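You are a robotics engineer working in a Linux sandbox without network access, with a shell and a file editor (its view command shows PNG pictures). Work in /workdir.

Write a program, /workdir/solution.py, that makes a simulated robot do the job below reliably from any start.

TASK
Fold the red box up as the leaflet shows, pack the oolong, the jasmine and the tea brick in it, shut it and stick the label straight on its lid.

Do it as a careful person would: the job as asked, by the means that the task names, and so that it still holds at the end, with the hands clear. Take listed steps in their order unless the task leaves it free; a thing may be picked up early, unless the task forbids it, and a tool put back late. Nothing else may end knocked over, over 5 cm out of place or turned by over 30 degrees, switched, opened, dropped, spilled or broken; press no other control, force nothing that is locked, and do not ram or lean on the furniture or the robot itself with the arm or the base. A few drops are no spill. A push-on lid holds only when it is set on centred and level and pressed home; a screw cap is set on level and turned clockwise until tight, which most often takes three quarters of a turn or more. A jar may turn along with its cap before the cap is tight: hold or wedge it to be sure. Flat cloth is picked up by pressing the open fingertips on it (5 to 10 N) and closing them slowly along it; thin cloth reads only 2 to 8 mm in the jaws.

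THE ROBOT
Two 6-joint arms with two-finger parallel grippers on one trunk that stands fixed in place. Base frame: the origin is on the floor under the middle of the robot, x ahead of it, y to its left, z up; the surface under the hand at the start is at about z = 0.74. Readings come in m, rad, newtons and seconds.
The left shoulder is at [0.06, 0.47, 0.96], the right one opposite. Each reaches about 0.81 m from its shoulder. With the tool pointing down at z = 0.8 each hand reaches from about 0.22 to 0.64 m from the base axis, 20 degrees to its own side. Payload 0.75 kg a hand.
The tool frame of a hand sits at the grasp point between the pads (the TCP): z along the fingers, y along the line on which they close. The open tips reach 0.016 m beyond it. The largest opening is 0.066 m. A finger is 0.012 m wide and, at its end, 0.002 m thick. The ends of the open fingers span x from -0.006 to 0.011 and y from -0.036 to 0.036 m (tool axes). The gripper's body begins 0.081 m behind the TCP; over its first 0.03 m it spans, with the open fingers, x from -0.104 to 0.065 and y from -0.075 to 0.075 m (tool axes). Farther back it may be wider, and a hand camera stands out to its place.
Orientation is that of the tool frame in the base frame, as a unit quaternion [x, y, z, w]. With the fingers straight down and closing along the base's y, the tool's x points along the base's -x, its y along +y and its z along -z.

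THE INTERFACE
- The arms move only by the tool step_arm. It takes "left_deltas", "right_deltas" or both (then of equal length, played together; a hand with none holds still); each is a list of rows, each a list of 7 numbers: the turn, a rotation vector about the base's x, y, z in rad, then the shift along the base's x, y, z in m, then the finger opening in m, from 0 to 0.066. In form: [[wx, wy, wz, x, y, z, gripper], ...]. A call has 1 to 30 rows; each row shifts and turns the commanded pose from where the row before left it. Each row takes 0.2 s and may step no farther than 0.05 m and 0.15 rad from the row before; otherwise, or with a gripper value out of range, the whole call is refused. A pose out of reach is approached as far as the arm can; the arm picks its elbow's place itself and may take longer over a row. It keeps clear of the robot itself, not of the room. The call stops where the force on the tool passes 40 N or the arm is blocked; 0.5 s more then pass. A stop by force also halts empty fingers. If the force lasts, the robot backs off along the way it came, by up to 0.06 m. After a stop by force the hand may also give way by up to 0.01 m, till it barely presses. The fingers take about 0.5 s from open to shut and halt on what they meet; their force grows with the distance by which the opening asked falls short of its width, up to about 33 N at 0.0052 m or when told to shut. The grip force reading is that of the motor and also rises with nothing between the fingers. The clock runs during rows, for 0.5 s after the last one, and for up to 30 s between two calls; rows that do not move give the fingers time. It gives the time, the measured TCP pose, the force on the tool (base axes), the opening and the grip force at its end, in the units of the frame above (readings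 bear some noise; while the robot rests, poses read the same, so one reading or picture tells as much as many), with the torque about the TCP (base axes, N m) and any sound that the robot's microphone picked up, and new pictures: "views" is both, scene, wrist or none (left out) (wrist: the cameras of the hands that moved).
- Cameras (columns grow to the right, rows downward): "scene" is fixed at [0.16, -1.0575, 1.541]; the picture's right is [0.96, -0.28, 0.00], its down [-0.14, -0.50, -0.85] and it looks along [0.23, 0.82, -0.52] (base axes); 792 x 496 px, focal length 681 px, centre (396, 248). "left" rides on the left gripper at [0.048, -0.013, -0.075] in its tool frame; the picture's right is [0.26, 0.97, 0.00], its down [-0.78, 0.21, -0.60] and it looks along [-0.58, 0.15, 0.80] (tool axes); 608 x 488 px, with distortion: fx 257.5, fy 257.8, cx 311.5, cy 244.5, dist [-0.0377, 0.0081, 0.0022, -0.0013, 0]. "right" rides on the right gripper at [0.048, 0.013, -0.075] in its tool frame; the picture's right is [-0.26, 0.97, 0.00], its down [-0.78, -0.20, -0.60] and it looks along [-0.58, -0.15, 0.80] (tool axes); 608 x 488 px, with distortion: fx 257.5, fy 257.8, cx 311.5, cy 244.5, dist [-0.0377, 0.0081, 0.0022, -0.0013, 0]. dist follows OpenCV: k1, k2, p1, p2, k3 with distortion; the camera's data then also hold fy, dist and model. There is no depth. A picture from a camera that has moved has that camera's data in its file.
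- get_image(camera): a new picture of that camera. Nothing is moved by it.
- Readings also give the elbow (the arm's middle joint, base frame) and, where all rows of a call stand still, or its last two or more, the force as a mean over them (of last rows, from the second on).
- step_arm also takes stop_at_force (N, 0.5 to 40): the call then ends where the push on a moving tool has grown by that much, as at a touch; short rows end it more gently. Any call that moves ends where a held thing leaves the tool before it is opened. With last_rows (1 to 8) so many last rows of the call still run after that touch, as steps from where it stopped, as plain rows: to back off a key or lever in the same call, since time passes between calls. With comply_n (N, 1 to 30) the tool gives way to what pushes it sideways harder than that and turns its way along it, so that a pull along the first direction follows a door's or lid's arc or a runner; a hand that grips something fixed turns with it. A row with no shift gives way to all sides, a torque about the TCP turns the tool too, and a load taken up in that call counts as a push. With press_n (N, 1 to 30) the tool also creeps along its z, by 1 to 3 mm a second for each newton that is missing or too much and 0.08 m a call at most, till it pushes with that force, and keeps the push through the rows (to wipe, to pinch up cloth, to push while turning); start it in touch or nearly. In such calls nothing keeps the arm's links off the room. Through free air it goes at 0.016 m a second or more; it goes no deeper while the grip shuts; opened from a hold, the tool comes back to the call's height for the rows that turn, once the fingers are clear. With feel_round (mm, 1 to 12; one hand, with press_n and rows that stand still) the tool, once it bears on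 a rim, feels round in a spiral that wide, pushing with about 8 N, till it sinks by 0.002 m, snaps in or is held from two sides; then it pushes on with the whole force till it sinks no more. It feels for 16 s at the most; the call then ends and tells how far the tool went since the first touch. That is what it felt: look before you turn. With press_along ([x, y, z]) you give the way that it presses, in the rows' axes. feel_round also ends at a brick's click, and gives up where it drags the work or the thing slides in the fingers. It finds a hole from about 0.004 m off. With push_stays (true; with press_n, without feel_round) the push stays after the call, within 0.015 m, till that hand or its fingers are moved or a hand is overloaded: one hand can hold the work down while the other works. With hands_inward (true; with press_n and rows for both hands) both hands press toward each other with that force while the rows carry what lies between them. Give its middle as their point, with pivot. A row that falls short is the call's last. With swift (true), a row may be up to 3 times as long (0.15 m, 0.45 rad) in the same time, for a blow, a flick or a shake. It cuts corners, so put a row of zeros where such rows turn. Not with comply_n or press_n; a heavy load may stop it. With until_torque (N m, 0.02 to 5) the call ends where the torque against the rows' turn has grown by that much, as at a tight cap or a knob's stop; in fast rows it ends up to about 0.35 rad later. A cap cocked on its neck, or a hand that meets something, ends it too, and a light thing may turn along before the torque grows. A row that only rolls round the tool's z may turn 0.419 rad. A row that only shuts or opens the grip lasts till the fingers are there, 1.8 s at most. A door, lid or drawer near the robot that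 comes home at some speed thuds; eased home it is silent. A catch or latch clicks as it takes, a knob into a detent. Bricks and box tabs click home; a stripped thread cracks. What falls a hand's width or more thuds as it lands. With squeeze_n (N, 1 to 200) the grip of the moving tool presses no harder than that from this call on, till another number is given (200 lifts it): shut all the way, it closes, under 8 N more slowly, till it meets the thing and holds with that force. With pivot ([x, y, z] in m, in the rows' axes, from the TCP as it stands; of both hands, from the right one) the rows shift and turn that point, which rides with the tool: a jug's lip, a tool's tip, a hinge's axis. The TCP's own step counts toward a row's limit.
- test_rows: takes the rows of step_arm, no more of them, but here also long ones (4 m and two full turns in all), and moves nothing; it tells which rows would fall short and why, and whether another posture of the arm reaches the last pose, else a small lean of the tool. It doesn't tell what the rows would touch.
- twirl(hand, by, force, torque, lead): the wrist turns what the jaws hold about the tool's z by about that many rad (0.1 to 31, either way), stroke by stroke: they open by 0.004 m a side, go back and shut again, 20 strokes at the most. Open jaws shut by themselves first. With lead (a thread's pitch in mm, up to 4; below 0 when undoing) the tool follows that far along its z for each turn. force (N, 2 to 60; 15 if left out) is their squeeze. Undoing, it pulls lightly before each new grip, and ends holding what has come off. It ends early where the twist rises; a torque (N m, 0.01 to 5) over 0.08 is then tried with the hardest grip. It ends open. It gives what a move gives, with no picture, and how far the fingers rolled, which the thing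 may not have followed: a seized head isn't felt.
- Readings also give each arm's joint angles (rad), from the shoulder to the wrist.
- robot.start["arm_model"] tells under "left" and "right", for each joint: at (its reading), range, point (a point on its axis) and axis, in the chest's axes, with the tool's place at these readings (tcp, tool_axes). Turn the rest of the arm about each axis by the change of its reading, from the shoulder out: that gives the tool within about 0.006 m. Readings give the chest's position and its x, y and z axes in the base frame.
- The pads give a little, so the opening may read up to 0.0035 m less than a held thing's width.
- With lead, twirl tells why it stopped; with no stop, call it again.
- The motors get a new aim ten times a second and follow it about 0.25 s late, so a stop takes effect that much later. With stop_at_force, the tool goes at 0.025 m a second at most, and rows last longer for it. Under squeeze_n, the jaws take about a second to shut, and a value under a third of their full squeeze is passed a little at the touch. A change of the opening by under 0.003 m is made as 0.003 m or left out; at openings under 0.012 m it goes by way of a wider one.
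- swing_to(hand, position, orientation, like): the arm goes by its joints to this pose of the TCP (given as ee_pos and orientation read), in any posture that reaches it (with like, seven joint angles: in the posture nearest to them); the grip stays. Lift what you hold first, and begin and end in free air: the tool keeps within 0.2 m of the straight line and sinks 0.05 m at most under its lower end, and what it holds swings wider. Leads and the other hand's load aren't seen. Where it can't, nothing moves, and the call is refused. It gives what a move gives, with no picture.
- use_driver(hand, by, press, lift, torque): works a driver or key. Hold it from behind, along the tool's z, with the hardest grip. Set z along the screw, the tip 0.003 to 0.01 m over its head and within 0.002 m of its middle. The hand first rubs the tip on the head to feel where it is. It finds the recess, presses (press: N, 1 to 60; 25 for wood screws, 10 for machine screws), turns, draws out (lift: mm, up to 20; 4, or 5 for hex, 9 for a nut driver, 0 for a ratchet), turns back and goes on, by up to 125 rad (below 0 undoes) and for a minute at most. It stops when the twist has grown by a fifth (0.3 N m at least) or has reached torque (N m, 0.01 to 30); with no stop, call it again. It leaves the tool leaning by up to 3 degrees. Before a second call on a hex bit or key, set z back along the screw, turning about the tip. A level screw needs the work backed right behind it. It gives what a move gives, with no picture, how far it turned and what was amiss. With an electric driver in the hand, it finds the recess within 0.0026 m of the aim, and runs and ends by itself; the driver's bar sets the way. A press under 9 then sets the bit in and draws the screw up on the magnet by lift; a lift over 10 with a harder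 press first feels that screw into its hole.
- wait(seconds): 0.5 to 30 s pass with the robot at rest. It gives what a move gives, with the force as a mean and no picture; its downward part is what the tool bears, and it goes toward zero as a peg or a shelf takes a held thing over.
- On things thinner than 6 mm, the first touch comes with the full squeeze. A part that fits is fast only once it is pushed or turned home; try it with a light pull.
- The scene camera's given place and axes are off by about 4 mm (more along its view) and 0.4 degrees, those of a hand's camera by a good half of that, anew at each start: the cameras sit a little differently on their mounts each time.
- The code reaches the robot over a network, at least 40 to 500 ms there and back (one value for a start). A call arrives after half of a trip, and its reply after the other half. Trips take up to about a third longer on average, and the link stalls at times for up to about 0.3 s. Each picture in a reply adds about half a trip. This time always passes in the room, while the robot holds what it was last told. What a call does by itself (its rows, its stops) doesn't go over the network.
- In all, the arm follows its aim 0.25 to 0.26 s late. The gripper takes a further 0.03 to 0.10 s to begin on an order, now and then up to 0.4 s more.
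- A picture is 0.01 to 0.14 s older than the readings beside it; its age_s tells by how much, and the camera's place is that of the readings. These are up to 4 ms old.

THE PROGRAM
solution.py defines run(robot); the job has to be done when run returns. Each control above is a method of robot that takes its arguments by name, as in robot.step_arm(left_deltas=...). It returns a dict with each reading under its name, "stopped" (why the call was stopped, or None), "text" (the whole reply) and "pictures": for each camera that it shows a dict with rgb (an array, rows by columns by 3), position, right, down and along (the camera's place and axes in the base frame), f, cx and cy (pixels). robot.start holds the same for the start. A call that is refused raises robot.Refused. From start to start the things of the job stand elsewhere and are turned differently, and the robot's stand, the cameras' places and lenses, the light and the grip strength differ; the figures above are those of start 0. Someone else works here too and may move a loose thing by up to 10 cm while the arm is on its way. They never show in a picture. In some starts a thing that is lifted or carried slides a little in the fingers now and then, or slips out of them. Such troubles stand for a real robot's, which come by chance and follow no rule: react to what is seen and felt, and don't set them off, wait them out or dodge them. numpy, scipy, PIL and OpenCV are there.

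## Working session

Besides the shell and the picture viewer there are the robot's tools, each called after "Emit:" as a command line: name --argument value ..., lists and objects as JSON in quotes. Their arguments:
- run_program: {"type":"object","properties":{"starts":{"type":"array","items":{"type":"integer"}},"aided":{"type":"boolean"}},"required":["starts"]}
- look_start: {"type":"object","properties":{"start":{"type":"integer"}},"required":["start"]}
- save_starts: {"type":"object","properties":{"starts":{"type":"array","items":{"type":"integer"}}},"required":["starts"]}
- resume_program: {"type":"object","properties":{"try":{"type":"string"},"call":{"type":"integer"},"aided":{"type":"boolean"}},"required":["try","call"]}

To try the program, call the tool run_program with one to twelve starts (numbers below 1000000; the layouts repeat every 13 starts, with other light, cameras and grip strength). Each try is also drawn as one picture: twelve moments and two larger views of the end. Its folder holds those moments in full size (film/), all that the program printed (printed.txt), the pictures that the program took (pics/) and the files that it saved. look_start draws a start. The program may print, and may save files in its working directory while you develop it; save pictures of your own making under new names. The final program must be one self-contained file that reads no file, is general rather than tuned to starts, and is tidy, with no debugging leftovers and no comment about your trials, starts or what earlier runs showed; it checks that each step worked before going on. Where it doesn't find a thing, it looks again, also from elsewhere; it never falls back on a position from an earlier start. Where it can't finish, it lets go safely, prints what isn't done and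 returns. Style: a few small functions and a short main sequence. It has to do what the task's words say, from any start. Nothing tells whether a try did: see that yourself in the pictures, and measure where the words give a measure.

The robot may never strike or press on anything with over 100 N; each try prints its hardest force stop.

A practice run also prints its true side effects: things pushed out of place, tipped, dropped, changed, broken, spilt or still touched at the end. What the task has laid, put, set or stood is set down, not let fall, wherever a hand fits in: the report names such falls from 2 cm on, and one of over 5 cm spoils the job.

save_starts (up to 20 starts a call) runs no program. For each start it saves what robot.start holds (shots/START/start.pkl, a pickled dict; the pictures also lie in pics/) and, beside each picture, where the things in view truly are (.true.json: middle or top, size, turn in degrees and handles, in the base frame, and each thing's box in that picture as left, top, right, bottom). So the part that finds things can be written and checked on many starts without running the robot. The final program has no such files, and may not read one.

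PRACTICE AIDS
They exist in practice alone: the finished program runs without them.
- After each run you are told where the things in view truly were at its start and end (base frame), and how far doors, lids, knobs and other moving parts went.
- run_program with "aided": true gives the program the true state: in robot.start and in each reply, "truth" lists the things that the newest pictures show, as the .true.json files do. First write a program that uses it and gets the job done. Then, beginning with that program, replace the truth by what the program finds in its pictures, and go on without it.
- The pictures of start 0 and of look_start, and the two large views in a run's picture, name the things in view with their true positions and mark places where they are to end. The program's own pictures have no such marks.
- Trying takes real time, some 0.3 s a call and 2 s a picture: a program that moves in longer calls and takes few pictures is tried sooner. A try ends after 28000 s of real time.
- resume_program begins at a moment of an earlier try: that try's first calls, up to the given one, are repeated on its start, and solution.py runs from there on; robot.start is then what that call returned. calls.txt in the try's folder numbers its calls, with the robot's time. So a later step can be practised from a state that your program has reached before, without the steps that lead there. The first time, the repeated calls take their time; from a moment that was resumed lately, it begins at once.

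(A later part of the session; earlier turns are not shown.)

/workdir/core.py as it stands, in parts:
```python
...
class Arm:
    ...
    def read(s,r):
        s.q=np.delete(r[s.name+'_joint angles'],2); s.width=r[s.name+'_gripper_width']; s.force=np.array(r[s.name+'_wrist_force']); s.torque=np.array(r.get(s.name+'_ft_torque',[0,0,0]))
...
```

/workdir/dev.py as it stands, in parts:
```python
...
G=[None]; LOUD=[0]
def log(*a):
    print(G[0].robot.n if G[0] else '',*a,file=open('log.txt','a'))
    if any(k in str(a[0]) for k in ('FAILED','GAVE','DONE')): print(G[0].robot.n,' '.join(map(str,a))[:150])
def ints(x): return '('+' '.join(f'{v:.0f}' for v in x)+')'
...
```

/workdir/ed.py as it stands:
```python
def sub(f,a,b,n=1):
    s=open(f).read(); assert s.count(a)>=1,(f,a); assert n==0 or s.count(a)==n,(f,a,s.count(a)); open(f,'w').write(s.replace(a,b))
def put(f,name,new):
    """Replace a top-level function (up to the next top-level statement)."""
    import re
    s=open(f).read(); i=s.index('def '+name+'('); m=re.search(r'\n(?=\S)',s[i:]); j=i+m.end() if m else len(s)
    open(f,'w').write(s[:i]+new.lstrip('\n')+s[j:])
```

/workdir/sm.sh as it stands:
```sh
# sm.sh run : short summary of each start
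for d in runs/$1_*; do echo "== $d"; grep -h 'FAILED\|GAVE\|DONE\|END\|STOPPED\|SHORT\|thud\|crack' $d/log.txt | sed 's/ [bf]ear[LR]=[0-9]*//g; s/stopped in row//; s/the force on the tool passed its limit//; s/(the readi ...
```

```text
truly, at the start (base frame, m): red box middle [0.554, -0.016, 0.741], turned 90.0 degrees; oolong middle [0.499, 0.287, 0.758], turned -98.0 degrees; red box inside top [0.55, -0.016, 0.743], turned 90.0 degrees; jasmine middle [0.47, 0.379, 0.758], turned -46.0 degrees; tea brick middle [0.354, 0.27, 0.751], turned 40.0 degrees; label middle [0.411, -0.364, 0.815], turned -83.0 degrees; red box right inner wall middle [0.555, 0.16, 0.741], turned to 0.0 degrees (shut 90.0, open 0.0); red box right lid wing middle [0.401, 0.085, 0.741], turned to 0.0 degrees (shut 90.0, open 0.0); red box right back ear middle [0.479, 0.096, 0.741], turned to 0.0 degrees (shut 90.0, open 0.0); red box right wall top middle [0.555, 0.132, 0.741], turned to -0.0 degrees (shut 90.0, open 0.0); red box tuck flap middle [0.33, -0.015, 0.741], turned to -0.0 degrees (shut 90.0, open 0.0); red box right outer wall middle [0.555, 0.103, 0.741], turned to -0.0 degrees (shut 90.0, open 0.0); red box left lid wing middle [0.401, -0.116, 0.741], turned to 0.0 degrees (shut 90.0, open 0.0); red box lid middle [0.402, -0.016, 0.741], turned to -0.0 degrees (shut 90.0, open 0.0); red box left back ear middle [0.478, -0.128, 0.741], turned to 0.0 degrees (shut 90.0, open 0.0); red box back wall middle [0.477, -0.016, 0.741], turned to -0.0 degrees (shut 90.0, open 0.0)
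truly, at the end (base frame, m): label middle [0.37, 0.01, 0.792], turned -94.0 degrees; red box left wall top middle [0.38, 0.12, 0.792], turned to 92.3 degrees (shut 90.0, open 0.0); red box right wall top middle [0.364, -0.06, 0.792], turned to 94.2 degrees (shut 90.0, open 0.0); red box left outer wall middle [0.38, 0.123, 0.767], turned to 89.5 degrees (shut 90.0, open 0.0); red box left lid wing middle [0.38, 0.111, 0.772], turned to 93.3 degrees (shut 90.0, open 0.0); red box left inner wall middle [0.38, 0.116, 0.768], turned to 86.9 degrees (shut 90.0, open 0.0); red box right outer wall middle [0.363, -0.063, 0.767], turned to 89.5 degrees (shut 90.0, open 0.0); red box right lid wing middle [0.365, -0.049, 0.772], turned to 99.0 degrees (shut 90.0, open 0.0); red box right inner wall middle [0.364, -0.056, 0.767], turned to 85.0 degrees (shut 90.0, open 0.0); red box lid middle [0.372, 0.03, 0.79], turned to 91.5 degrees (shut 90.0, open 0.0); red box front wall middle [0.32, 0.035, 0.767], turned to 89.3 degrees (shut 90.0, open 0.0); red box tuck flap middle [0.323, 0.034, 0.766], turned to 88.0 degrees (shut 90.0, open 0.0); red box back wall middle [0.423, 0.026, 0.767], turned to 91.2 degrees (shut 90.0, open 0.0); label feeder middle [0.471, -0.357, 0.777], turned -83.0 degrees
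truly, parts that move: red box right inner wall turns from 90 (shut) to 0 (open) degrees: 0 at the start, 0 to 106.6 on the way, 85 at the end; red box right lid wing turns from 90 (shut) to 0 (open) degrees: 0 at the start, -0.4 to 166.3 on the way, 99 at the end; red box right back ear turns from 90 (shut) to 0 (open) degrees: 0 at the start, -1.1 to 145.9 on the way, 89.4 at the end; red box right wall top turns from 90 (shut) to 0 (open) degrees: -0 at the start, -0.6 to 95.6 on the way, 94.2 at the end; red box tuck flap turns from 90 (shut) to 0 (open) degrees: -0 at the start, -0 to 153.1 on the way, 88 at the end; red box right outer wall turns from 90 (shut) to 0 (open) degrees: -0 at the start, -0.3 to 90.6 on the way, 89.5 at the end; red box left lid wing turns from 90 (shut) to 0 (open) degrees: 0 at the start, 0 to 163.9 on the way, 93.3 at the end; red box lid turns from 90 (shut) to 0 (open) degrees: -0 at the start, -1.6 to 91.5 on the way, 91.5 at the end
234 FAILED in move from lift_wall : stopped in row 4 (left hand): the force on the tool passed its limit at 40 N (the readings l(-123 -77 19)e(0 0 0)w43.9
437 FAILED in move from push_round : stopped in row 5 (right hand): the force on the tool passed its limit at 46 N (the reading l(-63 -48 38)e(0 0 0)w2.2 
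909 DONE

start 45: the program ran to its end; ended at 1867 s after 1064 calls; force stops 1, the hardest at 49 N; side effects: none; picture: runs/097_start45/film.png
truly, at the start (base frame, m): red box middle [0.486, 0.125, 0.741], turned 113.0 degrees; oolong middle [0.626, 0.215, 0.758], turned -151.0 degrees; red box inside top [0.483, 0.124, 0.743], turned 113.0 degrees; jasmine middle [0.415, 0.274, 0.761], turned -95.0 degrees; tea brick middle [0.704, 0.207, 0.751], turned -73.0 degrees; label middle [0.545, -0.382, 0.815], turned -57.0 degrees; red box right back ear middle [0.373, 0.2, 0.741], turned to 0.0 degrees (shut 90.0, open 0.0); red box right lid wing middle [0.306, 0.159, 0.741], turned to 0.0 degrees (shut 90.0, open 0.0); red box right outer wall middle [0.44, 0.235, 0.741], turned to -0.0 degrees (shut 90.0, open 0.0); red box right wall top middle [0.429, 0.262, 0.741], turned to 0.0 degrees (shut 90.0, open 0.0); red box right inner wall middle [0.418, 0.288, 0.741], turned to 0.0 degrees (shut 90.0, open 0.0); red box back wall middle [0.415, 0.096, 0.741], turned to -0.0 degrees (shut 90.0, open 0.0); red box lid middle [0.346, 0.067, 0.741], turned to -0.0 degrees (shut 90.0, open 0.0); red box right front ear middle [0.513, 0.258, 0.741], turned to -0.0 degrees (shut 90.0, open 0.0); red box tuck flap middle [0.279, 0.039, 0.741], turned to -0.0 degrees (shut 90.0, open 0.0); red box left lid wing middle [0.384, -0.026, 0.741], turned to 0.0 degrees (shut 90.0, open 0.0)
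truly, at the end (base frame, m): label middle [0.393, 0.028, 0.792], turned -97.0 degrees; red box left wall top middle [0.407, 0.137, 0.792], turned to 93.4 degrees (shut 90.0, open 0.0); red box right wall top middle [0.387, -0.043, 0.792], turned to 91.9 degrees (shut 90.0, open 0.0); red box left outer wall middle [0.407, 0.14, 0.767], turned to 89.5 degrees (shut 90.0, open 0.0); red box left lid wing middle [0.406, 0.126, 0.772], turned to 98.4 degrees (shut 90.0, open 0.0); red box left inner wall middle [0.406, 0.133, 0.767], turned to 85.7 degrees (shut 90.0, open 0.0); red box right outer wall middle [0.386, -0.046, 0.767], turned to 89.4 degrees (shut 90.0, open 0.0); red box right lid wing middle [0.388, -0.032, 0.772], turned to 98.5 degrees (shut 90.0, open 0.0); red box right inner wall middle [0.387, -0.039, 0.768], turned to 87.3 degrees (shut 90.0, open 0.0); red box lid middle [0.397, 0.047, 0.79], turned to 91.4 degrees (shut 90.0, open 0.0); red box front wall middle [0.345, 0.053, 0.767], turned to 89.3 degrees (shut 90.0, open 0.0); red box tuck flap middle [0.348, 0.052, 0.766], turned to 88.1 degrees (shut 90.0, open 0.0); red box back wall middle [0.447, 0.041, 0.767], turned to 91.2 degrees (shut 90.0, open 0.0); label feeder middle [0.595, -0.35, 0.777], turned -57.0 degrees
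truly, parts that move: red box right back ear turns from 90 (shut) to 0 (open) degrees: 0 at the start, -1.2 to 155.6 on the way, 89.4 at the end; red box right lid wing turns from 90 (shut) to 0 (open) degrees: 0 at the start, 0 to 165.6 on the way, 98.5 at the end; red box right outer wall turns from 90 (shut) to 0 (open) degrees: -0 at the start, -0.3 to 90.6 on the way, 89.4 at the end; red box right wall top turns from 90 (shut) to 0 (open) degrees: 0 at the start, -0.5 to 95.6 on the way, 91.9 at the end; red box right inner wall turns from 90 (shut) to 0 (open) degrees: 0 at the start, 0 to 135.6 on the way, 87.3 at the end; red box back wall turns from 90 (shut) to 0 (open) degrees: -0 at the start, -0.1 to 142.3 on the way, 91.2 at the end; red box lid turns from 90 (shut) to 0 (open) degrees: -0 at the start, -2.6 to 91.5 on the way, 91.4 at the end; red box right front ear turns from 90 (shut) to 0 (open) degrees: -0 at the start, -20.4 to 148.6 on the way, 89.4 at the end
200 FAILED in move from lift_wall : stopped in row 4 (left hand): the force on the tool passed its limit at 49 N (the readings l(-123 -76 18)e(0 0 0)w44.5
314 FAILED in pinch : the card is not between the fingers l(-118 -61 30)e(-4 -1 -4)w4.8 r(5 -10 6)e(4 -3 1)w3.4
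607 FAILED in travel : it found no way there; nothing moved 
1061 DONE

start 46: the program ran to its end; ended at 2069 s after 1011 calls; force stops 0; side effects: none; picture: runs/097_start46/film.png
truly, at the start (base frame, m): red box middle [0.358, -0.025, 0.741], turned -88.0 degrees; oolong middle [0.382, 0.275, 0.758], turned -54.0 degrees; red box inside top [0.362, -0.025, 0.743], turned -88.0 degrees; jasmine middle [0.301, 0.354, 0.758], turned 36.0 degrees; tea brick middle [0.54, 0.345, 0.751], turned 130.0 degrees; label middle [0.579, -0.317, 0.815], turned -82.0 degrees; red box right outer wall middle [0.363, -0.144, 0.741], turned to -0.0 degrees (shut 90.0, open 0.0); red box right front ear middle [0.287, -0.141, 0.741], turned to -0.0 degrees (shut 90.0, open 0.0); red box right wall top middle [0.364, -0.173, 0.741], turned to -0.0 degrees (shut 90.0, open 0.0); red box front wall middle [0.281, -0.029, 0.741], turned to 0.0 degrees (shut 90.0, open 0.0); red box right inner wall middle [0.365, -0.201, 0.741], turned to 0.0 degrees (shut 90.0, open 0.0); red box right back ear middle [0.438, -0.134, 0.741], turned to 0.0 degrees (shut 90.0, open 0.0); red box left inner wall middle [0.35, 0.15, 0.741], turned to 0.0 degrees (shut 90.0, open 0.0); red box back wall middle [0.435, -0.022, 0.741], turned to -0.0 degrees (shut 90.0, open 0.0); red box left wall top middle [0.352, 0.122, 0.741], turned to -0.0 degrees (shut 90.0, open 0.0); red box left back ear middle [0.429, 0.09, 0.741], turned to 0.0 degrees (shut 90.0, open 0.0)
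truly, at the end (base frame, m): label middle [0.359, 0.017, 0.792], turned -97.0 degrees; red box left wall top middle [0.373, 0.126, 0.792], turned to 92.3 degrees (shut 90.0, open 0.0); red box right wall top middle [0.348, -0.052, 0.792], turned to 92.6 degrees (shut 90.0, open 0.0); red box left outer wall middle [0.374, 0.13, 0.767], turned to 89.5 degrees (shut 90.0, open 0.0); red box left lid wing middle [0.372, 0.116, 0.772], turned to 96.9 degrees (shut 90.0, open 0.0); red box left inner wall middle [0.373, 0.122, 0.768], turned to 86.9 degrees (shut 90.0, open 0.0); red box right outer wall middle [0.348, -0.056, 0.767], turned to 89.5 degrees (shut 90.0, open 0.0); red box right lid wing middle [0.35, -0.042, 0.772], turned to 98.0 degrees (shut 90.0, open 0.0); red box right inner wall middle [0.349, -0.049, 0.767], turned to 86.6 degrees (shut 90.0, open 0.0); red box lid middle [0.361, 0.037, 0.79], turned to 91.3 degrees (shut 90.0, open 0.0); red box front wall middle [0.309, 0.044, 0.767], turned to 89.3 degrees (shut 90.0, open 0.0); red box tuck flap middle [0.312, 0.043, 0.766], turned to 88.1 degrees (shut 90.0, open 0.0); red box back wall middle [0.411, 0.03, 0.767], turned to 91.2 degrees (shut 90.0, open 0.0); label feeder middle [0.638, -0.309, 0.777], turned -82.0 degrees
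truly, parts that move: red box right outer wall turns from 90 (shut) to 0 (open) degrees: -0 at the start, -0.3 to 90.6 on the way, 89.5 at the end; red box right front ear turns from 90 (shut) to 0 (open) degrees: -0 at the start, -9.5 to 146.8 on the way, 89.4 at the end; red box right wall top turns from 90 (shut) to 0 (open) degrees: -0 at the start, -0.6 to 95.4 on the way, 92.6 at the end; red box front wall turns from 90 (shut) to 0 (open) degrees: 0 at the start, 0 to 144.1 on the way, 89.3 at the end; red box right inner wall turns from 90 (shut) to 0 (open) degrees: 0 at the start, 0 to 111.8 on the way, 86.6 at the end; red box right back ear turns from 90 (shut) to 0 (open) degrees: 0 at the start, -4.3 to 146.6 on the way, 89.4 at the end; red box left inner wall turns from 90 (shut) to 0 (open) degrees: 0 at the start, 0 to 136.6 on the way, 86.9 at the end; red box back wall turns from 90 (shut) to 0 (open) degrees: -0 at the start, -0 to 142.7 on the way, 91.2 at the end
694 FAILED in pack_tea : the jasmine does not go into the box l(-423 -72 97)e(-0 0 1)w65.5
1008 DONE

start 47: the program ran to its end; ended at 1568 s after 965 calls; force stops 1, the hardest at 40 N; side effects: none; picture: runs/097_start47/film.png
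truly, at the start (base frame, m): red box middle [0.363, -0.003, 0.741], turned -110.0 degrees; oolong middle [0.508, 0.218, 0.758], turned 58.0 degrees; red box inside top [0.366, -0.004, 0.743], turned -110.0 degrees; jasmine middle [0.321, 0.251, 0.758], turned -99.0 degrees; tea brick middle [0.6, 0.332, 0.751], turned -95.0 degrees; label middle [0.375, -0.329, 0.815], turned -101.0 degrees; red box left inner wall middle [0.424, 0.162, 0.741], turned to 0.0 degrees (shut 90.0, open 0.0); red box left wall top middle [0.414, 0.136, 0.741], turned to -0.0 degrees (shut 90.0, open 0.0); red box left front ear middle [0.331, 0.129, 0.741], turned to -0.0 degrees (shut 90.0, open 0.0); red box left outer wall middle [0.404, 0.109, 0.741], turned to -0.0 degrees (shut 90.0, open 0.0); red box left back ear middle [0.473, 0.076, 0.741], turned to 0.0 degrees (shut 90.0, open 0.0); red box right front ear middle [0.253, -0.081, 0.741], turned to -0.0 degrees (shut 90.0, open 0.0); red box front wall middle [0.291, 0.024, 0.741], turned to 0.0 degrees (shut 90.0, open 0.0); red box right outer wall middle [0.321, -0.114, 0.741], turned to -0.0 degrees (shut 90.0, open 0.0); red box right wall top middle [0.311, -0.141, 0.741], turned to -0.0 degrees (shut 90.0, open 0.0); red box right inner wall middle [0.301, -0.167, 0.741], turned to 0.0 degrees (shut 90.0, open 0.0)
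truly, at the end (base frame, m): red box middle [0.368, 0.031, 0.741], turned -95.0 degrees; oolong middle [0.348, -0.008, 0.761], turned -3.0 degrees; red box inside top [0.372, 0.03, 0.743], turned -95.0 degrees; jasmine middle [0.321, 0.457, 0.758], turned -100.0 degrees; tea brick middle [0.6, 0.332, 0.751], turned -95.0 degrees; label middle [0.375, -0.329, 0.815], turned -101.0 degrees; red box right lid wing middle [0.411, -0.073, 0.843], turned to -0.9 degrees (shut 90.0, open 0.0); red box right wall top middle [0.361, -0.059, 0.792], turned to 92.7 degrees (shut 90.0, open 0.0); red box right outer wall middle [0.361, -0.062, 0.767], turned to 89.5 degrees (shut 90.0, open 0.0); red box tuck flap middle [0.418, 0.026, 0.914], turned to 0.0 degrees (shut 90.0, open 0.0); red box lid middle [0.419, 0.027, 0.842], turned to 0.0 degrees (shut 90.0, open 0.0); red box front wall middle [0.317, 0.035, 0.767], turned to 90.1 degrees (shut 90.0, open 0.0); red box back wall middle [0.419, 0.027, 0.767], turned to 90.6 degrees (shut 90.0, open 0.0); label feeder middle [0.434, -0.341, 0.777], turned -101.0 degrees; red box left wall top middle [0.376, 0.121, 0.792], turned to 93.1 degrees (shut 90.0, open 0.0); red box left lid wing middle [0.427, 0.127, 0.843], turned to 0.1 degrees (shut 90.0, open 0.0)
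truly, parts that move: red box left inner wall turns from 90 (shut) to 0 (open) degrees: 0 at the start, 0 to 137 on the way, 86.1 at the end; red box left wall top turns from 90 (shut) to 0 (open) degrees: -0 at the start, -0.2 to 95.2 on the way, 93.1 at the end; red box left front ear turns from 90 (shut) to 0 (open) degrees: -0 at the start, -19.5 to 147.5 on the way, 89.4 at the end; red box left outer wall turns from 90 (shut) to 0 (open) degrees: -0 at the start, -0.3 to 90.6 on the way, 89.5 at the end; red box left back ear turns from 90 (shut) to 0 (open) degrees: 0 at the start, -23.9 to 150.8 on the way, 89.4 at the end; red box right front ear turns from 90 (shut) to 0 (open) degrees: -0 at the start, -7.4 to 161.8 on the way, 89.4 at the end; red box front wall turns from 90 (shut) to 0 (open) degrees: 0 at the start, -0.6 to 142.9 on the way, 90.1 at the end; red box right outer wall turns from 90 (shut) to 0 (open) degrees: -0 at the start, -0.3 to 90.9 on the way, 89.5 at the end
113 FAILED in move from path : stopped in row 15 (left hand): the force on the tool passed its limit at 40 N (the reading l(-103 -73 19)e(0 0 0)w46.6
288 FAILED in pinch : the card is not between the fingers l(-117 -62 30)e(-3 -1 -4)w5.6 r(6 -7 7)e(4 -1 2)w3.7
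308 FAILED in pinch : the card is not between the fingers l(-117 -62 31)e(-3 -0 -3)w5.2 r(8 -5 7)e(3 0 2)w4.1
328 FAILED in pinch : the card is not between the fingers l(-116 -62 30)e(-2 -1 -4)w4.8 r(7 -8 7)e(3 -0 2)w3.3
337 FAILED in insist : the front wall does not come up 
805 FAILED in pack_tea : the jasmine does not go into the box l(-422 -80 96)e(-2 -0 0)w65.9
962 FAILED in pack_tea : the jasmine does not go into the box l(-421 -79 97)e(-1 1 1)w65.9
962 GAVE UP Failed('the jasmine does not go into the box') ['persist:1265', 'pack_tea:956', 'pack:953']

start 49: the program ran to its end; ended at 1366 s after 840 calls; force stops 1, the hardest at 41 N; side effects: none; picture: runs/097_start49/film.png
truly, at the start (base frame, m): red box middle [0.317, 0.039, 0.741], turned -82.0 degrees; oolong middle [0.376, 0.299, 0.758], turned -39.0 degrees; red box inside top [0.321, 0.039, 0.743], turned -82.0 degrees; jasmine middle [0.383, 0.223, 0.758], turned -168.0 degrees; tea brick middle [0.476, 0.272, 0.751], turned -153.0 degrees; label middle [0.469, -0.386, 0.815], turned -66.0 degrees; red box right front ear middle [0.258, -0.083, 0.741], turned to -0.0 degrees (shut 90.0, open 0.0); red box right outer wall middle [0.334, -0.079, 0.741], turned to -0.0 degrees (shut 90.0, open 0.0); red box front wall middle [0.241, 0.028, 0.741], turned to 0.0 degrees (shut 90.0, open 0.0); red box right wall top middle [0.338, -0.108, 0.741], turned to -0.0 degrees (shut 90.0, open 0.0); red box right inner wall middle [0.341, -0.136, 0.741], turned to 0.0 degrees (shut 90.0, open 0.0); red box right back ear middle [0.408, -0.062, 0.741], turned to 0.0 degrees (shut 90.0, open 0.0); red box back wall middle [0.394, 0.049, 0.741], turned to -0.0 degrees (shut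 90.0, open 0.0); red box left inner wall middle [0.293, 0.213, 0.741], turned to 0.0 degrees (shut 90.0, open 0.0); red box left back ear middle [0.377, 0.16, 0.741], turned to 0.0 degrees (shut 90.0, open 0.0); red box left wall top middle [0.297, 0.185, 0.741], turned to -0.0 degrees (shut 90.0, open 0.0)
truly, at the end (base frame, m): label middle [0.379, 0.014, 0.792], turned -91.0 degrees; red box left wall top middle [0.377, 0.124, 0.792], turned to 92.2 degrees (shut 90.0, open 0.0); red box right wall top middle [0.379, -0.056, 0.792], turned to 91.6 degrees (shut 90.0, open 0.0); red box left outer wall middle [0.377, 0.128, 0.767], turned to 89.5 degrees (shut 90.0, open 0.0); red box left lid wing middle [0.378, 0.114, 0.772], turned to 97.4 degrees (shut 90.0, open 0.0); red box left inner wall middle [0.378, 0.121, 0.768], turned to 87.0 degrees (shut 90.0, open 0.0); red box right outer wall middle [0.379, -0.059, 0.767], turned to 89.4 degrees (shut 90.0, open 0.0); red box right lid wing middle [0.379, -0.045, 0.772], turned to 99.2 degrees (shut 90.0, open 0.0); red box right inner wall middle [0.379, -0.052, 0.768], turned to 87.6 degrees (shut 90.0, open 0.0); red box lid middle [0.379, 0.034, 0.79], turned to 91.2 degrees (shut 90.0, open 0.0); red box front wall middle [0.326, 0.034, 0.767], turned to 89.3 degrees (shut 90.0, open 0.0); red box tuck flap middle [0.329, 0.034, 0.766], turned to 88.3 degrees (shut 90.0, open 0.0); red box back wall middle [0.429, 0.035, 0.767], turned to 91.2 degrees (shut 90.0, open 0.0); label feeder middle [0.524, -0.362, 0.777], turned -66.0 degrees
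truly, parts that move: red box right front ear turns from 90 (shut) to 0 (open) degrees: -0 at the start, -9.5 to 151.3 on the way, 89.4 at the end; red box right outer wall turns from 90 (shut) to 0 (open) degrees: -0 at the start, -0.3 to 90.5 on the way, 89.4 at the end; red box front wall turns from 90 (shut) to 0 (open) degrees: 0 at the start, 0 to 144.1 on the way, 89.3 at the end; red box right wall top turns from 90 (shut) to 0 (open) degrees: -0 at the start, -0.4 to 95.8 on the way, 91.6 at the end; red box right inner wall turns from 90 (shut) to 0 (open) degrees: 0 at the start, 0 to 134.1 on the way, 87.6 at the end; red box right back ear turns from 90 (shut) to 0 (open) degrees: 0 at the start, -1.2 to 152.7 on the way, 89.4 at the end; red box back wall turns from 90 (shut) to 0 (open) degrees: -0 at the start, -0 to 142.5 on the way, 91.2 at the end; red box left inner wall turns from 90 (shut) to 0 (open) degrees: 0 at the start, 0 to 134.7 on the way, 87 at the end
345 FAILED in move from push_round : stopped in row 5 (right hand): the force on the tool passed its limit at 41 N (the reading l(-62 -47 36)e(0 0 0)w2.4 
837 DONE
```

```bash
cd /workdir; sh sm.sh 097 230
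```

```text
== runs/097_start39
691 FAILED in pack_tea : the jasmine does not go into the box l(-425 91 96)e(-1 -1 -0)w66.0
836 FAILED in pack_tea : the jasmine does not go into the box l(-424 91 95)e(-0 -1 -1)w66.0
836 GAVE UP Failed('the jasmine does not go into the box') ['persist:1265', 'pack_tea:956', 'pack:953']
839 END back=90 front=89 innerR=84 lid=0 outerR=90 topL=94 topR=95 tuck=-0 wingL=0 wingR=0 box(363 27 -89) err(-2 -1 -1)
839 END oolon(40 -13 21 28 0) jasmi(-419 92 18 14 0) tea b(-481 196 11 1 0) label(384 244 75 30 0)
back_off2 centre_box3 fold_ear_pair2 fork_side2 latch_side2 lever_up3 lift_wall2 raise_side2 turn_wall2 
== runs/097_start40
159 STOPPED  4 (left hand):  at 52 N 
159 FAILED in move from lift_wall :  4 (left hand):  at 52 N e(0 0 0)w44.1 r(-3 -10 8)e(0 0 0)w4.9
272 FAILED in pinch : the card is not between the fingers l(-118 -62 29)e(-3 -2 -5)w4.6 r(2 -6 7)e(2 -4 2)w4.6
436 FAILED in travel : it found no way there; nothing moved r(84 -8 46)e(-3 -1 6)w44.8
894 DONE
897 END back=91 front=89 innerL=87 innerR=88 lid=92 outerL=89 outerR=89 topL=92 topR=91 tuck=88 wingL=98 wingR=98 box(371 51 -95) err(8 -3 -0)
897 END oolon(43 -11 21 114 0) jasmi(2 22 21 -93 0) tea b(-48 3 14 -90 0) label(19 -0 52 0 3)
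back_off6 centre_box4 crease_lid1 fold_ear_pair2 fork_side3 latch_side3 lever_up4 lift_wall3 push_flaps1 raise_side2 seek2 take_label1 tuck_in1 turn_wall3 
== runs/097_start41
160 STOPPED  4 (left hand):  at 40 N 
160 FAILED in move from lift_wall :  4 (left hand):  at 40 N e(0 0 0)w43.5 r(-6 -8 7)e(0 0 0)w4.8
783 FAILED in pinch : the card is not between the fingers r(67 53 88)e(-1 -0 0)w0.0
796 FAILED in pinch : the card is not between the fingers r(68 52 86)e(-0 0 -1)w0.0
811 FAILED in pinch : the card is not between the fingers r(69 54 90)e(1 2 2)w0.0
819 FAILED in insist : a flap of the lid does not fold in 
832 FAILED in pinch : the card is not between the fingers r(67 53 88)e(-1 1 0)w0.0
847 FAILED in pinch : the card is not between the fingers r(68 54 90)e(0 3 2)w0.0
861 FAILED in pinch : the card is not between the fingers r(68 53 89)e(-0 1 1)w0.0
869 FAILED in travel : the right hand cannot make the move from [477.  35. 863.] 
877 FAILED in insist : a flap of the lid does not fold in 
877 GAVE UP Failed('a flap of the lid does not fold in') ['persist:1265', 'fold_flaps:1165', 'insist:971']
880 END back=90 front=90 innerL=86 lid=1 outerL=89 topL=93 topR=92 tuck=77 wingL=42 wingR=86 box(375 141 -69) err(6 1 -0)
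880 END oolon(46 -16 21 103 0) jasmi(8 26 21 162 0) tea b(-42 1 14 92 0) label(487 -1 75 -36 0)
back_off18 centre_box4 fold_ear_pair2 fork_side3 latch_side3 lever_up4 lift_wall3 push_flaps8 raise_side2 seek1 turn_wall2 
== runs/097_start42
184 SHORT left hand out of reach, approached as far as the arm can: row 1 (row 1: the arm would meet the robot's body; short by 0.003 m and 0.0 rad) (38 24 0 137 -65 -34 -72) (59 48 0 77 1 36 0)
188 SHORT left hand out of reach, approached as far as the arm can: row 1 (row 1: the arm would meet the robot's body; short by 0.007 m and 0.052 rad) (38 25 0 137 -65 -34 -72) (59 48 0 77 1 36 0)
188 FAILED in move from lift_wall : a hand falls short of its aim l(-131 -78 29)e(0 0 0)w43.8 r(-1 -13 5)e(4 -3 -0)w4.2
189 SHORT left hand out of reach, approached as far as the arm can: row 1 (row 1: the arm would meet the robot's body; short by 0.007 m and 0.035 rad) (38 25 0 137 -65 -34 -72) (59 48 0 77 1 36 0)
231 SHORT left hand out of reach, approached as far as the arm can: row 2 (row 2: the arm would meet the robot's body; short by 0.005 m and 0.0 rad) (38 25 0 137 -64 -34 -72) (59 47 0 77 1 36 -1)
232 SHORT left hand out of reach, approached as far as the arm can: row 1 (row 1: the arm would meet the robot's body; short by 0.003 m and 0.0 rad) (38 25 0 137 -64 -34 -72) (59 47 0 77 1 36 -1)
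233 SHORT left hand out of reach, approached as far as the arm can: row 1 (row 1: the arm would meet the robot's body; short by 0.003 m and 0.0 rad) (38 25 0 137 -64 -34 -72) (59 47 0 77 1 36 -1)
234 SHORT left hand out of reach, approached as far as the arm can: row 1 (row 1: the arm would meet the robot's body; short by 0.003 m and 0.0 rad) (38 25 0 137 -64 -34 -72) (59 47 0 77 1 36 -1)
235 SHORT left hand out of reach, approached as far as the arm can: row 1 (row 1: the arm would meet the robot's body; short by 0.007 m and 0.052 rad) (38 25 0 137 -64 -34 -72) (59 47 0 77 1 36 -1)
235 FAILED in move from lift_wall : a hand falls short of its aim l(-132 -79 27)e(0 0 0)w44.0 r(-1 -12 6)e(3 -1 1)w4.6
236 SHORT left hand out of reach, approached as far as the arm can: row 1 (row 1: the arm would meet the robot's body; short by 0.009 m and 0.0 rad) (39 25 0 137 -64 -34 -72) (59 47 0 77 1 36 -1)
278 SHORT left hand out of reach, approached as far as the arm can: row 2 (row 2: the arm would meet the robot's body; short by 0.005 m and 0.0 rad) (38 26 0 136 -64 -34 -72) (59 47 0 77 2 36 -1)
280 SHORT left hand out of reach, approached as far as the arm can: row 1 (row 1: the arm would meet the robot's body; short by 0.004 m and 0.0 rad) (38 26 0 136 -64 -34 -72) (59 47 0 77 2 36 -1)
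281 SHORT left hand out of reach, approached as far as the arm can: row 1 (row 1: the arm would meet the robot's body; short by 0.004 m and 0.0 rad) (38 26 0 136 -64 -34 -72) (59 47 0 77 2 36 -1)
282 SHORT left hand out of reach, approached as far as the arm can: row 1 (row 1: the arm would meet the robot's body; short by 0.006 m and 0.052 rad) (39 26 0 136 -64 -34 -72) (59 47 0 77 2 36 -1)
282 FAILED in move from lift_wall : a hand falls short of its aim l(-131 -79 26)e(0 0 0)w44.0 r(-1 -13 6)e(3 -2 1)w4.8
283 SHORT left hand out of reach, approached as far as the arm can: row 1 (row 1: the arm would meet the robot's body; short by 0.01 m and 0.017 rad) (39 26 0 136 -65 -34 -72) (59 47 0 77 2 36 -1)
292 FAILED in insist : the front wall does not come up 
334 SHORT left hand out of reach, approached as far as the arm can: row 2 (row 2: the arm would meet the robot's body; short by 0.004 m and 0.0 rad) (39 26 0 136 -64 -33 -72) (58 47 0 78 2 36 -1)
335 SHORT left hand out of reach, approached as far as the arm can: row 1 (row 1: the arm would meet the robot's body; short by 0.003 m and 0.0 rad) (39 26 0 136 -64 -33 -72) (58 47 0 78 2 36 -1)
336 SHORT left hand out of reach, approached as far as the arm can: row 1 (row 1: the arm would meet the robot's body; short by 0.003 m and 0.0 rad) (39 26 0 136 -64 -33 -72) (58 47 0 78 2 36 -1)
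337 SHORT left hand out of reach, approached as far as the arm can: row 1 (row 1: the arm would meet the robot's body; short by 0.003 m and 0.0 rad) (39 26 0 136 -64 -33 -72) (58 47 0 78 2 36 -1)
338 SHORT left hand out of reach, approached as far as the arm can: row 1 (row 1: the arm would meet the robot's body; short by 0.007 m and 0.052 rad) (39 26 0 136 -64 -33 -72) (58 47 0 78 2 36 -1)
338 FAILED in move from lift_wall : a hand falls short of its aim l(-132 -79 25)e(0 0 0)w43.8 r(-1 -12 6)e(4 -2 1)w4.6
339 SHORT left hand out of reach, approached as far as the arm can: row 1 (row 1: the arm would meet the robot's body; short by 0.011 m and 0.017 rad) (39 26 0 136 -64 -33 -72) (58 47 0 78 2 36 -1)
380 SHORT left hand out of reach, approached as far as the arm can: row 2 (row 2: the arm would meet the robot's body; short by 0.005 m and 0.0 rad) (39 26 0 136 -63 -33 -72) (58 47 0 78 2 35 -2)
382 SHORT left hand out of reach, approached as far as the arm can: row 1 (row 1: the arm would meet the robot's body; short by 0.004 m and 0.0 rad) (39 26 0 136 -63 -33 -72) (58 47 0 78 2 35 -2)
383 SHORT left hand out of reach, approached as far as the arm can: row 1 (row 1: the arm would meet the robot's body; short by 0.003 m and 0.0 rad) (39 26 0 136 -63 -33 -72) (58 47 0 78 2 35 -2)
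384 SHORT left hand out of reach, approached as far as the arm can: row 1 (row 1: the arm would meet the robot's body; short by 0.007 m and 0.035 rad) (39 26 0 136 -63 -33 -72) (58 47 0 78 2 35 -2)
384 FAILED in move from lift_wall : a hand falls short of its aim l(-131 -79 25)e(0 0 0)w43.6 r(-1 -13 6)e(2 -2 1)w4.0
385 SHORT left hand out of reach, approached as far as the arm can: row 1 (row 1: the arm would meet the robot's body; short by 0.011 m and 0.017 rad) (39 26 0 136 -63 -34 -73) (58 47 0 78 2 35 -2)
404 SHORT left hand out of reach, approached as far as the arm can: row 2 (row 2: the arm would meet the robot's body; short by 0.006 m and 0.0 rad) (39 26 0 135 -65 -33 -71) (58 47 0 78 2 35 -2)
405 SHORT left hand out of reach, approached as far as the arm can: row 1 (row 1: the arm would meet the robot's body; short by 0.004 m and 0.0 rad) (39 26 0 135 -65 -33 -72) (58 47 0 78 2 35 -2)
406 SHORT left hand out of reach, approached as far as the arm can: row 1 (row 1: the arm would meet the robot's body; short by 0.004 m and 0.0 rad) (39 26 0 135 -65 -33 -72) (58 47 0 78 2 35 -2)
407 SHORT left hand out of reach, approached as far as the arm can: row 1 (row 1: the arm would meet the robot's body; short by 0.003 m and 0.0 rad) (39 26 0 135 -65 -33 -72) (58 47 0 78 2 35 -2)
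408 SHORT left hand out of reach, approached as far as the arm can: row 1 (row 1: the arm would meet the robot's body; short by 0.007 m and 0.052 rad) (39 26 0 135 -65 -33 -72) (58 47 0 78 2 35 -2)
408 FAILED in move from lift_wall : a hand falls short of its aim l(-134 -80 24)e(0 0 0)w43.6 r(-1 -12 6)e(4 -2 1)w4.2
409 SHORT left hand out of reach, approached as far as the arm can: row 1 (row 1: the arm would meet the robot's body; short by 0.014 m and 0.017 rad) (39 26 0 135 -64 -33 -72) (58 47 0 78 2 35 -2)
418 FAILED in insist : the front wall does not come up 
418 GAVE UP Failed('the front wall does not come up') ['persist:1265', 'raise_walls:1046', 'insist:971']
421 END innerL=21 innerR=24 outerL=0 outerR=0 topL=0 topR=1 box(371 11 -93) err(1 -1 -0)
421 END oolon(-445 -75 18 164 0) jasmi(-439 35 18 139 0) tea b(-380 159 11 124 0) label(390 110 75 32 0)
back_off15 lever_up7 lift_wall6 seek1 
== runs/097_start43
238 FAILED in pinch : the card is not between the fingers l(-118 -61 30)e(-4 0 -4)w4.5 r(6 -8 6)e(3 -4 1)w2.7
244 FAILED in travel : it found no way there; nothing moved r(11 -14 104)e(-3 1 -0)w22.5
712 FAILED in pack_tea : the jasmine does not go into the box l(-366 13 98)e(-1 1 2)w65.5
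869 FAILED in pack_tea : the jasmine does not go into the box l(-366 12 96)e(-0 -0 0)w65.5
869 GAVE UP Failed('the jasmine does not go into the box') ['persist:1265', 'pack_tea:956', 'pack:953']
872 END back=90 front=90 innerR=87 lid=-0 outerL=90 outerR=90 topL=94 topR=93 tuck=-0 wingL=0 wingR=0 box(368 33 -93) err(-1 2 -0)
872 END oolon(42 -13 21 -23 0) jasmi(-363 6 18 60 0) tea b(-398 130 11 151 0) label(374 138 75 -11 0)
back_off6 centre_box3 fold_ear_pair2 fork_side2 latch_side2 lever_up4 lift_wall2 raise_side2 turn_wall3 
== runs/097_start44
234 STOPPED  4 (left hand):  at 40 N 
234 FAILED in move from lift_wall :  4 (left hand):  at 40 N e(0 0 0)w43.9 r(-5 -10 6)e(0 0 0)w5.0
437 STOPPED  5 (right hand):  at 46 N 
437 FAILED in move from push_round :  5 (right hand):  at 46 N e(0 0 0)w2.2 r(121 -61 40)e(0 0 0)w0.0
909 DONE
912 END back=91 front=89 innerL=87 innerR=85 lid=92 outerL=90 outerR=90 topL=92 topR=94 tuck=88 wingL=93 wingR=99 box(372 30 -95) err(-1 4 -1)
912 END oolon(45 -19 21 -91 0) jasmi(5 26 21 -15 0) tea b(-44 5 14 92 0) label(20 -0 52 1 3)
back_off4 centre_box3 crease_lid1 fold_ear_pair3 fork_side2 latch_side2 lever_up4 lift_wall3 push_flaps1 raise_side2 seek1 take_label1 tuck_in1 turn_wall2 
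== runs/097_start45
200 STOPPED  4 (left hand):  at 49 N 
200 FAILED in move from lift_wall :  4 (left hand):  at 49 N e(0 0 0)w44.5 r(-3 -12 7)e(0 0 0)w3.4
314 FAILED in pinch : the card is not between the fingers l(-118 -61 30)e(-4 -1 -4)w4.8 r(5 -10 6)e(4 -3 1)w3.4
607 FAILED in travel : it found no way there; nothing moved 
1061 DONE
1064 END back=91 front=89 innerL=86 innerR=87 lid=91 outerL=90 outerR=89 topL=93 topR=92 tuck=88 wingL=98 wingR=98 box(397 47 -96) err(-0 -4 -0)
1064 END oolon(48 -11 21 -130 0) jasmi(6 26 21 -64 0) tea b(-45 5 14 -91 0) label(19 -2 52 -1 3)
back_off6 centre_box4 crease_lid1 fetch1 fold_ear_pair2 fork_side3 latch_side3 lever_up4 lift_wall3 push_flaps1 raise_side2 seek6 take_label1 tuck_in1 turn_wall3 
== runs/097_start46
694 FAILED in pack_tea : the jasmine does not go into the box l(-423 -72 97)e(-0 0 1)w65.5
1008 DONE
1011 END back=91 front=89 innerL=87 innerR=87 lid=91 outerL=90 outerR=90 topL=92 topR=93 tuck=88 wingL=97 wingR=98 box(361 37 -98) err(3 2 -0)
1011 END oolon(45 -12 21 -30 0) jasmi(4 26 21 44 0) tea b(-45 -0 14 91 0) label(20 1 52 1 3)
back_off2 centre_box3 crease_lid1 fold_ear_pair2 fork_side2 latch_side2 lever_up3 lift_wall2 push_flaps1 raise_side2 seek2 take_label1 tuck_in1 turn_wall2 
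== runs/097_start47
113 STOPPED  15 (left hand):  at 40 N 
113 FAILED in move from path :  15 (left hand):  at 40 N e(0 0 0)w46.6
213 SHORT left hand out of reach, approached as far as the arm can: row 4 (row 4: the arm would meet the robot's body; short by 0.003 m and 0.0 rad) (36 28 0 134 -74 -37 -69) (59 51 0 70 1 41 3)
288 FAILED in pinch : the card is not between the fingers l(-117 -62 30)e(-3 -1 -4)w5.6 r(6 -7 7)e(4 -1 2)w3.7
308 FAILED in pinch : the card is not between the fingers l(-117 -62 31)e(-3 -0 -3)w5.2 r(8 -5 7)e(3 0 2)w4.1
328 FAILED in pinch : the card is not between the fingers l(-116 -62 30)e(-2 -1 -4)w4.8 r(7 -8 7)e(3 -0 2)w3.3
337 FAILED in insist : the front wall does not come up 
805 FAILED in pack_tea : the jasmine does not go into the box l(-422 -80 96)e(-2 -0 0)w65.9
962 FAILED in pack_tea : the jasmine does not go into the box l(-421 -79 97)e(-1 1 1)w65.9
962 GAVE UP Failed('the jasmine does not go into the box') ['persist:1265', 'pack_tea:956', 'pack:953']
965 END back=91 front=90 innerR=86 lid=0 outerR=90 topL=93 topR=93 tuck=0 wingL=0 wingR=-1 box(368 31 -95) err(-2 4 1)
965 END oolon(41 -17 21 92 0) jasmi(-420 -84 18 -5 0) tea b(-320 205 11 0 0) label(358 38 75 -6 0)
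back_off12 centre_box3 fold_ear_pair2 fork_side2 latch_side2 lever_up5 lift_wall2 raise_side2 seek1 turn_wall5 
== runs/097_start49
172 SHORT left hand out of reach, approached as far as the arm can: row 1 (row 1: the arm would meet the robot's body; short by 0.01 m and 0.017 rad) (38 26 0 136 -61 -34 -74) (57 48 0 75 4 39 -10)
345 STOPPED  5 (right hand):  at 41 N 
345 FAILED in move from push_round :  5 (right hand):  at 41 N e(0 0 0)w2.4 r(121 -59 42)e(0 0 0)w0.0
837 DONE
840 END back=91 front=89 innerL=87 innerR=88 lid=91 outerL=90 outerR=89 topL=92 topR=92 tuck=88 wingL=97 wingR=99 box(378 34 -89) err(5 -2 0)
840 END oolon(49 -16 21 -17 0) jasmi(4 25 21 -119 0) tea b(-45 4 14 -90 0) label(20 1 52 -2 2)
back_off2 centre_box3 crease_lid1 fold_ear_pair3 fork_side2 latch_side2 lever_up3 lift_wall2 push_flaps1 raise_side2 seek1 take_label1 tuck_in1 turn_wall2 
```

```bash
cd /workdir; cat > e.py <<'E'
exec(open('ed.py').read())
sub('dev.py',"for k in ('FAILED','GAVE','DONE')): print(G[0].robot.n,' '.join(map(str,a))[:150])","for k in ('GAVE','DONE')): print(G[0].robot.n,' '.join(map(str,a))[:70])")
E
python3 e.py; cat > sm.sh <<'E'
# sm.sh run : short summary of each start
for d in runs/$1_*; do echo "== ${d#runs/}"; grep -h 'FAILED\|GAVE\|SHORT\|thud\|crack' $d/log.txt | sed 's/stopped in row//; s/the force on the tool passed its limit//; s/(the reading[^ ]*//; s/FAILED in //; s/move from //; s/hand out of reach, approached as far as the arm can: row [0-9]* (row [0-9]*: the arm would//; s/the card is not between the fingers//' | grep -v 'left the tool' | awk '{k=$2 $3 $4} k!=p{print} {p=k}' | head -${3:-7} | cut -c1-${2:-150}
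python3 - $d <<'P'
import sys,re
L=open(sys.argv[1]+'/log.txt').read(); E=[l for l in L.split('\n') if ' END ' in l]
if ' DONE' in L and len(E)>1: print('  DONE',*re.findall(r'(?:lid|tuck|top.|wing.)=\d+',E[0]),E[1].split('END')[1])
P
done
E
for s in 40 45; do sed -n '/STEP 2/,/STEP 4/p' runs/097_start$s/log.txt | grep -v 'back_off\|STOPPED' | sed 's/inner[LR]=[0-9]* //g' | cut -c1-150; done
```

```text
77 STEP 2 creasing the flaps
77  > lever_up inner 14
99  * levered topL=3 topR=2 box(363 63 -96) err(6 -2 -0) l(-165 -27 22)e(-1 -2 1)w52.4 r(166 -27 23)e(2 -2 1)w52.1
106   fit 0.90 innerL=21/22 innerR=22/23 box(364 64 -95) err(7 -4 -1)
106  > lever_up fear 12
121  * levered fearL=46 box(366 63 -94) err(4 -2 -2) l(-101 -71 22)e(1 -3 1)w50.5
128   fit 0.90 fearL=24/25 box(367 62 -95) err(7 -4 0)
128  > lever_up bear 22
140  * levered bearL=46 fearL=25 box(368 61 -94) err(3 -1 -1) l(-104 67 21)e(-2 -5 -1)w52.1
148   fit 0.90 bearL=20/24 box(369 64 -95) err(8 -4 0)
148 STEP 3 raising the long walls
148  > lift_wall -1
159 FAILED in move from lift_wall : stopped in row 4 (left hand): the force on the tool passed its limit at 52 N (the readings l(-120 -77 19)e(0 0 0)w
168   fit 0.91 front=-0/nan fearL=24/24 box(372 62 -94) err(7 -4 -1)
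168  > lift_wall -1
168  > lever_up fear 12
180  * levered bearL=24 fearL=64 box(372 62 -94) err(7 -4 -1) l(-102 -72 20)e(0 -4 -1)w46.4
187   fit 0.90 fearL=27/35 box(372 60 -94) err(7 -4 -1)
194   see 0.95 l fearL=27/35 box(372 60 -94) err(5 -6 -1)
196   see 0.96 l fearL=27/35 box(372 60 -94) err(6 -6 -1)
204  * lifted bearL=24 fearL=43 front=53 box(372 60 -94) err(6 -6 -1) l(-110 -58 32)e(-3 -2 -1)w1.9 r(-3 -10 7)e(4 -0 2)w3.8
214   fit 0.90 front=31/nan fearL=28/35 box(372 60 -94) err(7 -4 -1)
214  > lift_wall 1
228  * lifted back=60 bearL=42 fearL=35 front=28 box(372 60 -94) err(4 -5 -1) l(-110 55 35)e(-2 4 2)w2.3 r(-4 9 7)e(2 -3 2)w4.6
237   fit 0.91 back=30/nan bearL=24/24 box(372 60 -94) err(7 -4 -1)
237  > turn_wall 1
253  * over back=143 bearL=-23 fearL=35 front=28 box(347 63 -103) err(30 -9 8) l(-117 31 28)e(-3 2 0)w2.7
261   fit 0.91 back=86/nan bearL=4/nan box(362 62 -101) err(7 -5 -0)
261  > turn_wall -1
272 FAILED in pinch : the card is not between the fingers l(-118 -62 29)e(-3 -2 -5)w4.6 r(2 -6 7)e(2 -4 2)w4.6
281   fit 0.90 front=28/nan fearL=29/35 box(360 56 -100) err(10 -5 1)
281  > turn_wall -1
297  * over back=80 bearL=2 fearL=-20 front=144 box(380 52 -93) err(-13 3 -7) l(-115 -36 26)e(-2 -7 -3)w3.0
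305   fit 0.87 front=78/nan fearL=-1/4 box(373 55 -90) err(18 -4 -0)
305 STEP 4 folding the ears in
121 STEP 2 creasing the flaps
121  > lever_up inner 14
139  * levered topL=5 topR=4 box(409 48 -92) err(0 -2 0) l(-166 -30 21)e(-1 -5 -0)w51.4 r(168 -27 22)e(3 -2 0)w52.2
146   fit 0.94 innerL=20/20 innerR=21/22 box(410 50 -91) err(-0 -4 -0)
146  > lever_up fear 12
158  * levered fearL=46 box(409 48 -92) err(1 -0 0) l(-103 -73 19)e(-0 -5 -2)w49.6
165   fit 0.94 fearL=21/24 box(409 47 -92) err(0 -4 -0)
165  > lever_up bear 22
180  * levered bearL=45 fearL=24 box(406 48 -93) err(2 -2 1) l(-103 67 20)e(-2 -5 -2)w50.3
188   fit 0.94 bearL=21/24 box(407 45 -94) err(1 -5 0)
188 STEP 3 raising the long walls
188  > lift_wall -1
200 FAILED in move from lift_wall : stopped in row 4 (left hand): the force on the tool passed its limit at 49 N (the readings l(-123 -76 18)e(0 0 0)w
209   fit 0.94 front=-1/nan fearL=24/24 box(407 44 -94) err(0 -4 0)
209  > lift_wall -1
209  > lever_up fear 12
223  * levered bearL=24 fearL=67 box(407 45 -94) err(0 -3 0) l(-103 -73 18)e(-1 -5 -4)w45.1
230   fit 0.93 fearL=23/37 box(409 43 -94) err(0 -5 -1)
237   see 0.95 l fearL=23/37 box(409 43 -94) err(-0 -7 -1)
239   see 0.94 l fearL=23/37 box(409 43 -94) err(-1 -6 -1)
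245  * lifted bearL=24 fearL=42 front=54 box(409 42 -95) err(-1 -5 -0) l(-108 -58 33)e(-1 -2 -0)w1.9 r(-4 -11 6)e(3 -1 1)w3.2
255   fit 0.93 front=32/nan fearL=30/37 box(410 42 -95) err(-0 -4 0)
255  > lift_wall 1
270  * lifted back=63 bearL=41 fearL=37 front=29 box(409 43 -94) err(-2 -6 -1) l(-111 54 36)e(-4 4 2)w1.9 r(-4 9 6)e(2 -2 1)w3.0
279   fit 0.94 back=31/nan bearL=23/24 box(409 43 -94) err(1 -4 -0)
279  > turn_wall 1
295  * over back=142 bearL=-24 fearL=37 front=29 box(386 46 -100) err(22 -10 6) tilt3 l(-117 30 27)e(-4 1 -1)w2.4
303   fit 0.93 back=86/nan bearL=2/nan box(410 36 -94) err(1 -5 0)
303  > turn_wall -1
312   see 0.96 l front=30/28 fearL=29/37 box(410 36 -94) err(2 -1 0)
314 FAILED in pinch : the card is not between the fingers l(-118 -61 30)e(-4 -1 -4)w4.8 r(5 -10 6)e(4 -3 1)w3.4
323   fit 0.93 front=27/nan fearL=29/37 box(409 30 -92) err(1 -5 -0)
323  > turn_wall -1
330   see 0.95 l front=29/29 fearL=29/37 box(409 30 -92) err(1 -1 -0)
332   see 0.95 l front=30/29 fearL=28/37 box(409 30 -92) err(3 0 -0)
339  * over back=80 fearL=-21 fearR=-20 front=144 box(433 31 -85) err(-21 -1 -7) l(-117 -35 26)e(-4 -6 -3)w2.9
347   fit 0.88 front=86/nan fearL=1/4 box(428 35 -80) err(3 -5 1)
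347 STEP 4 folding the ears in
```

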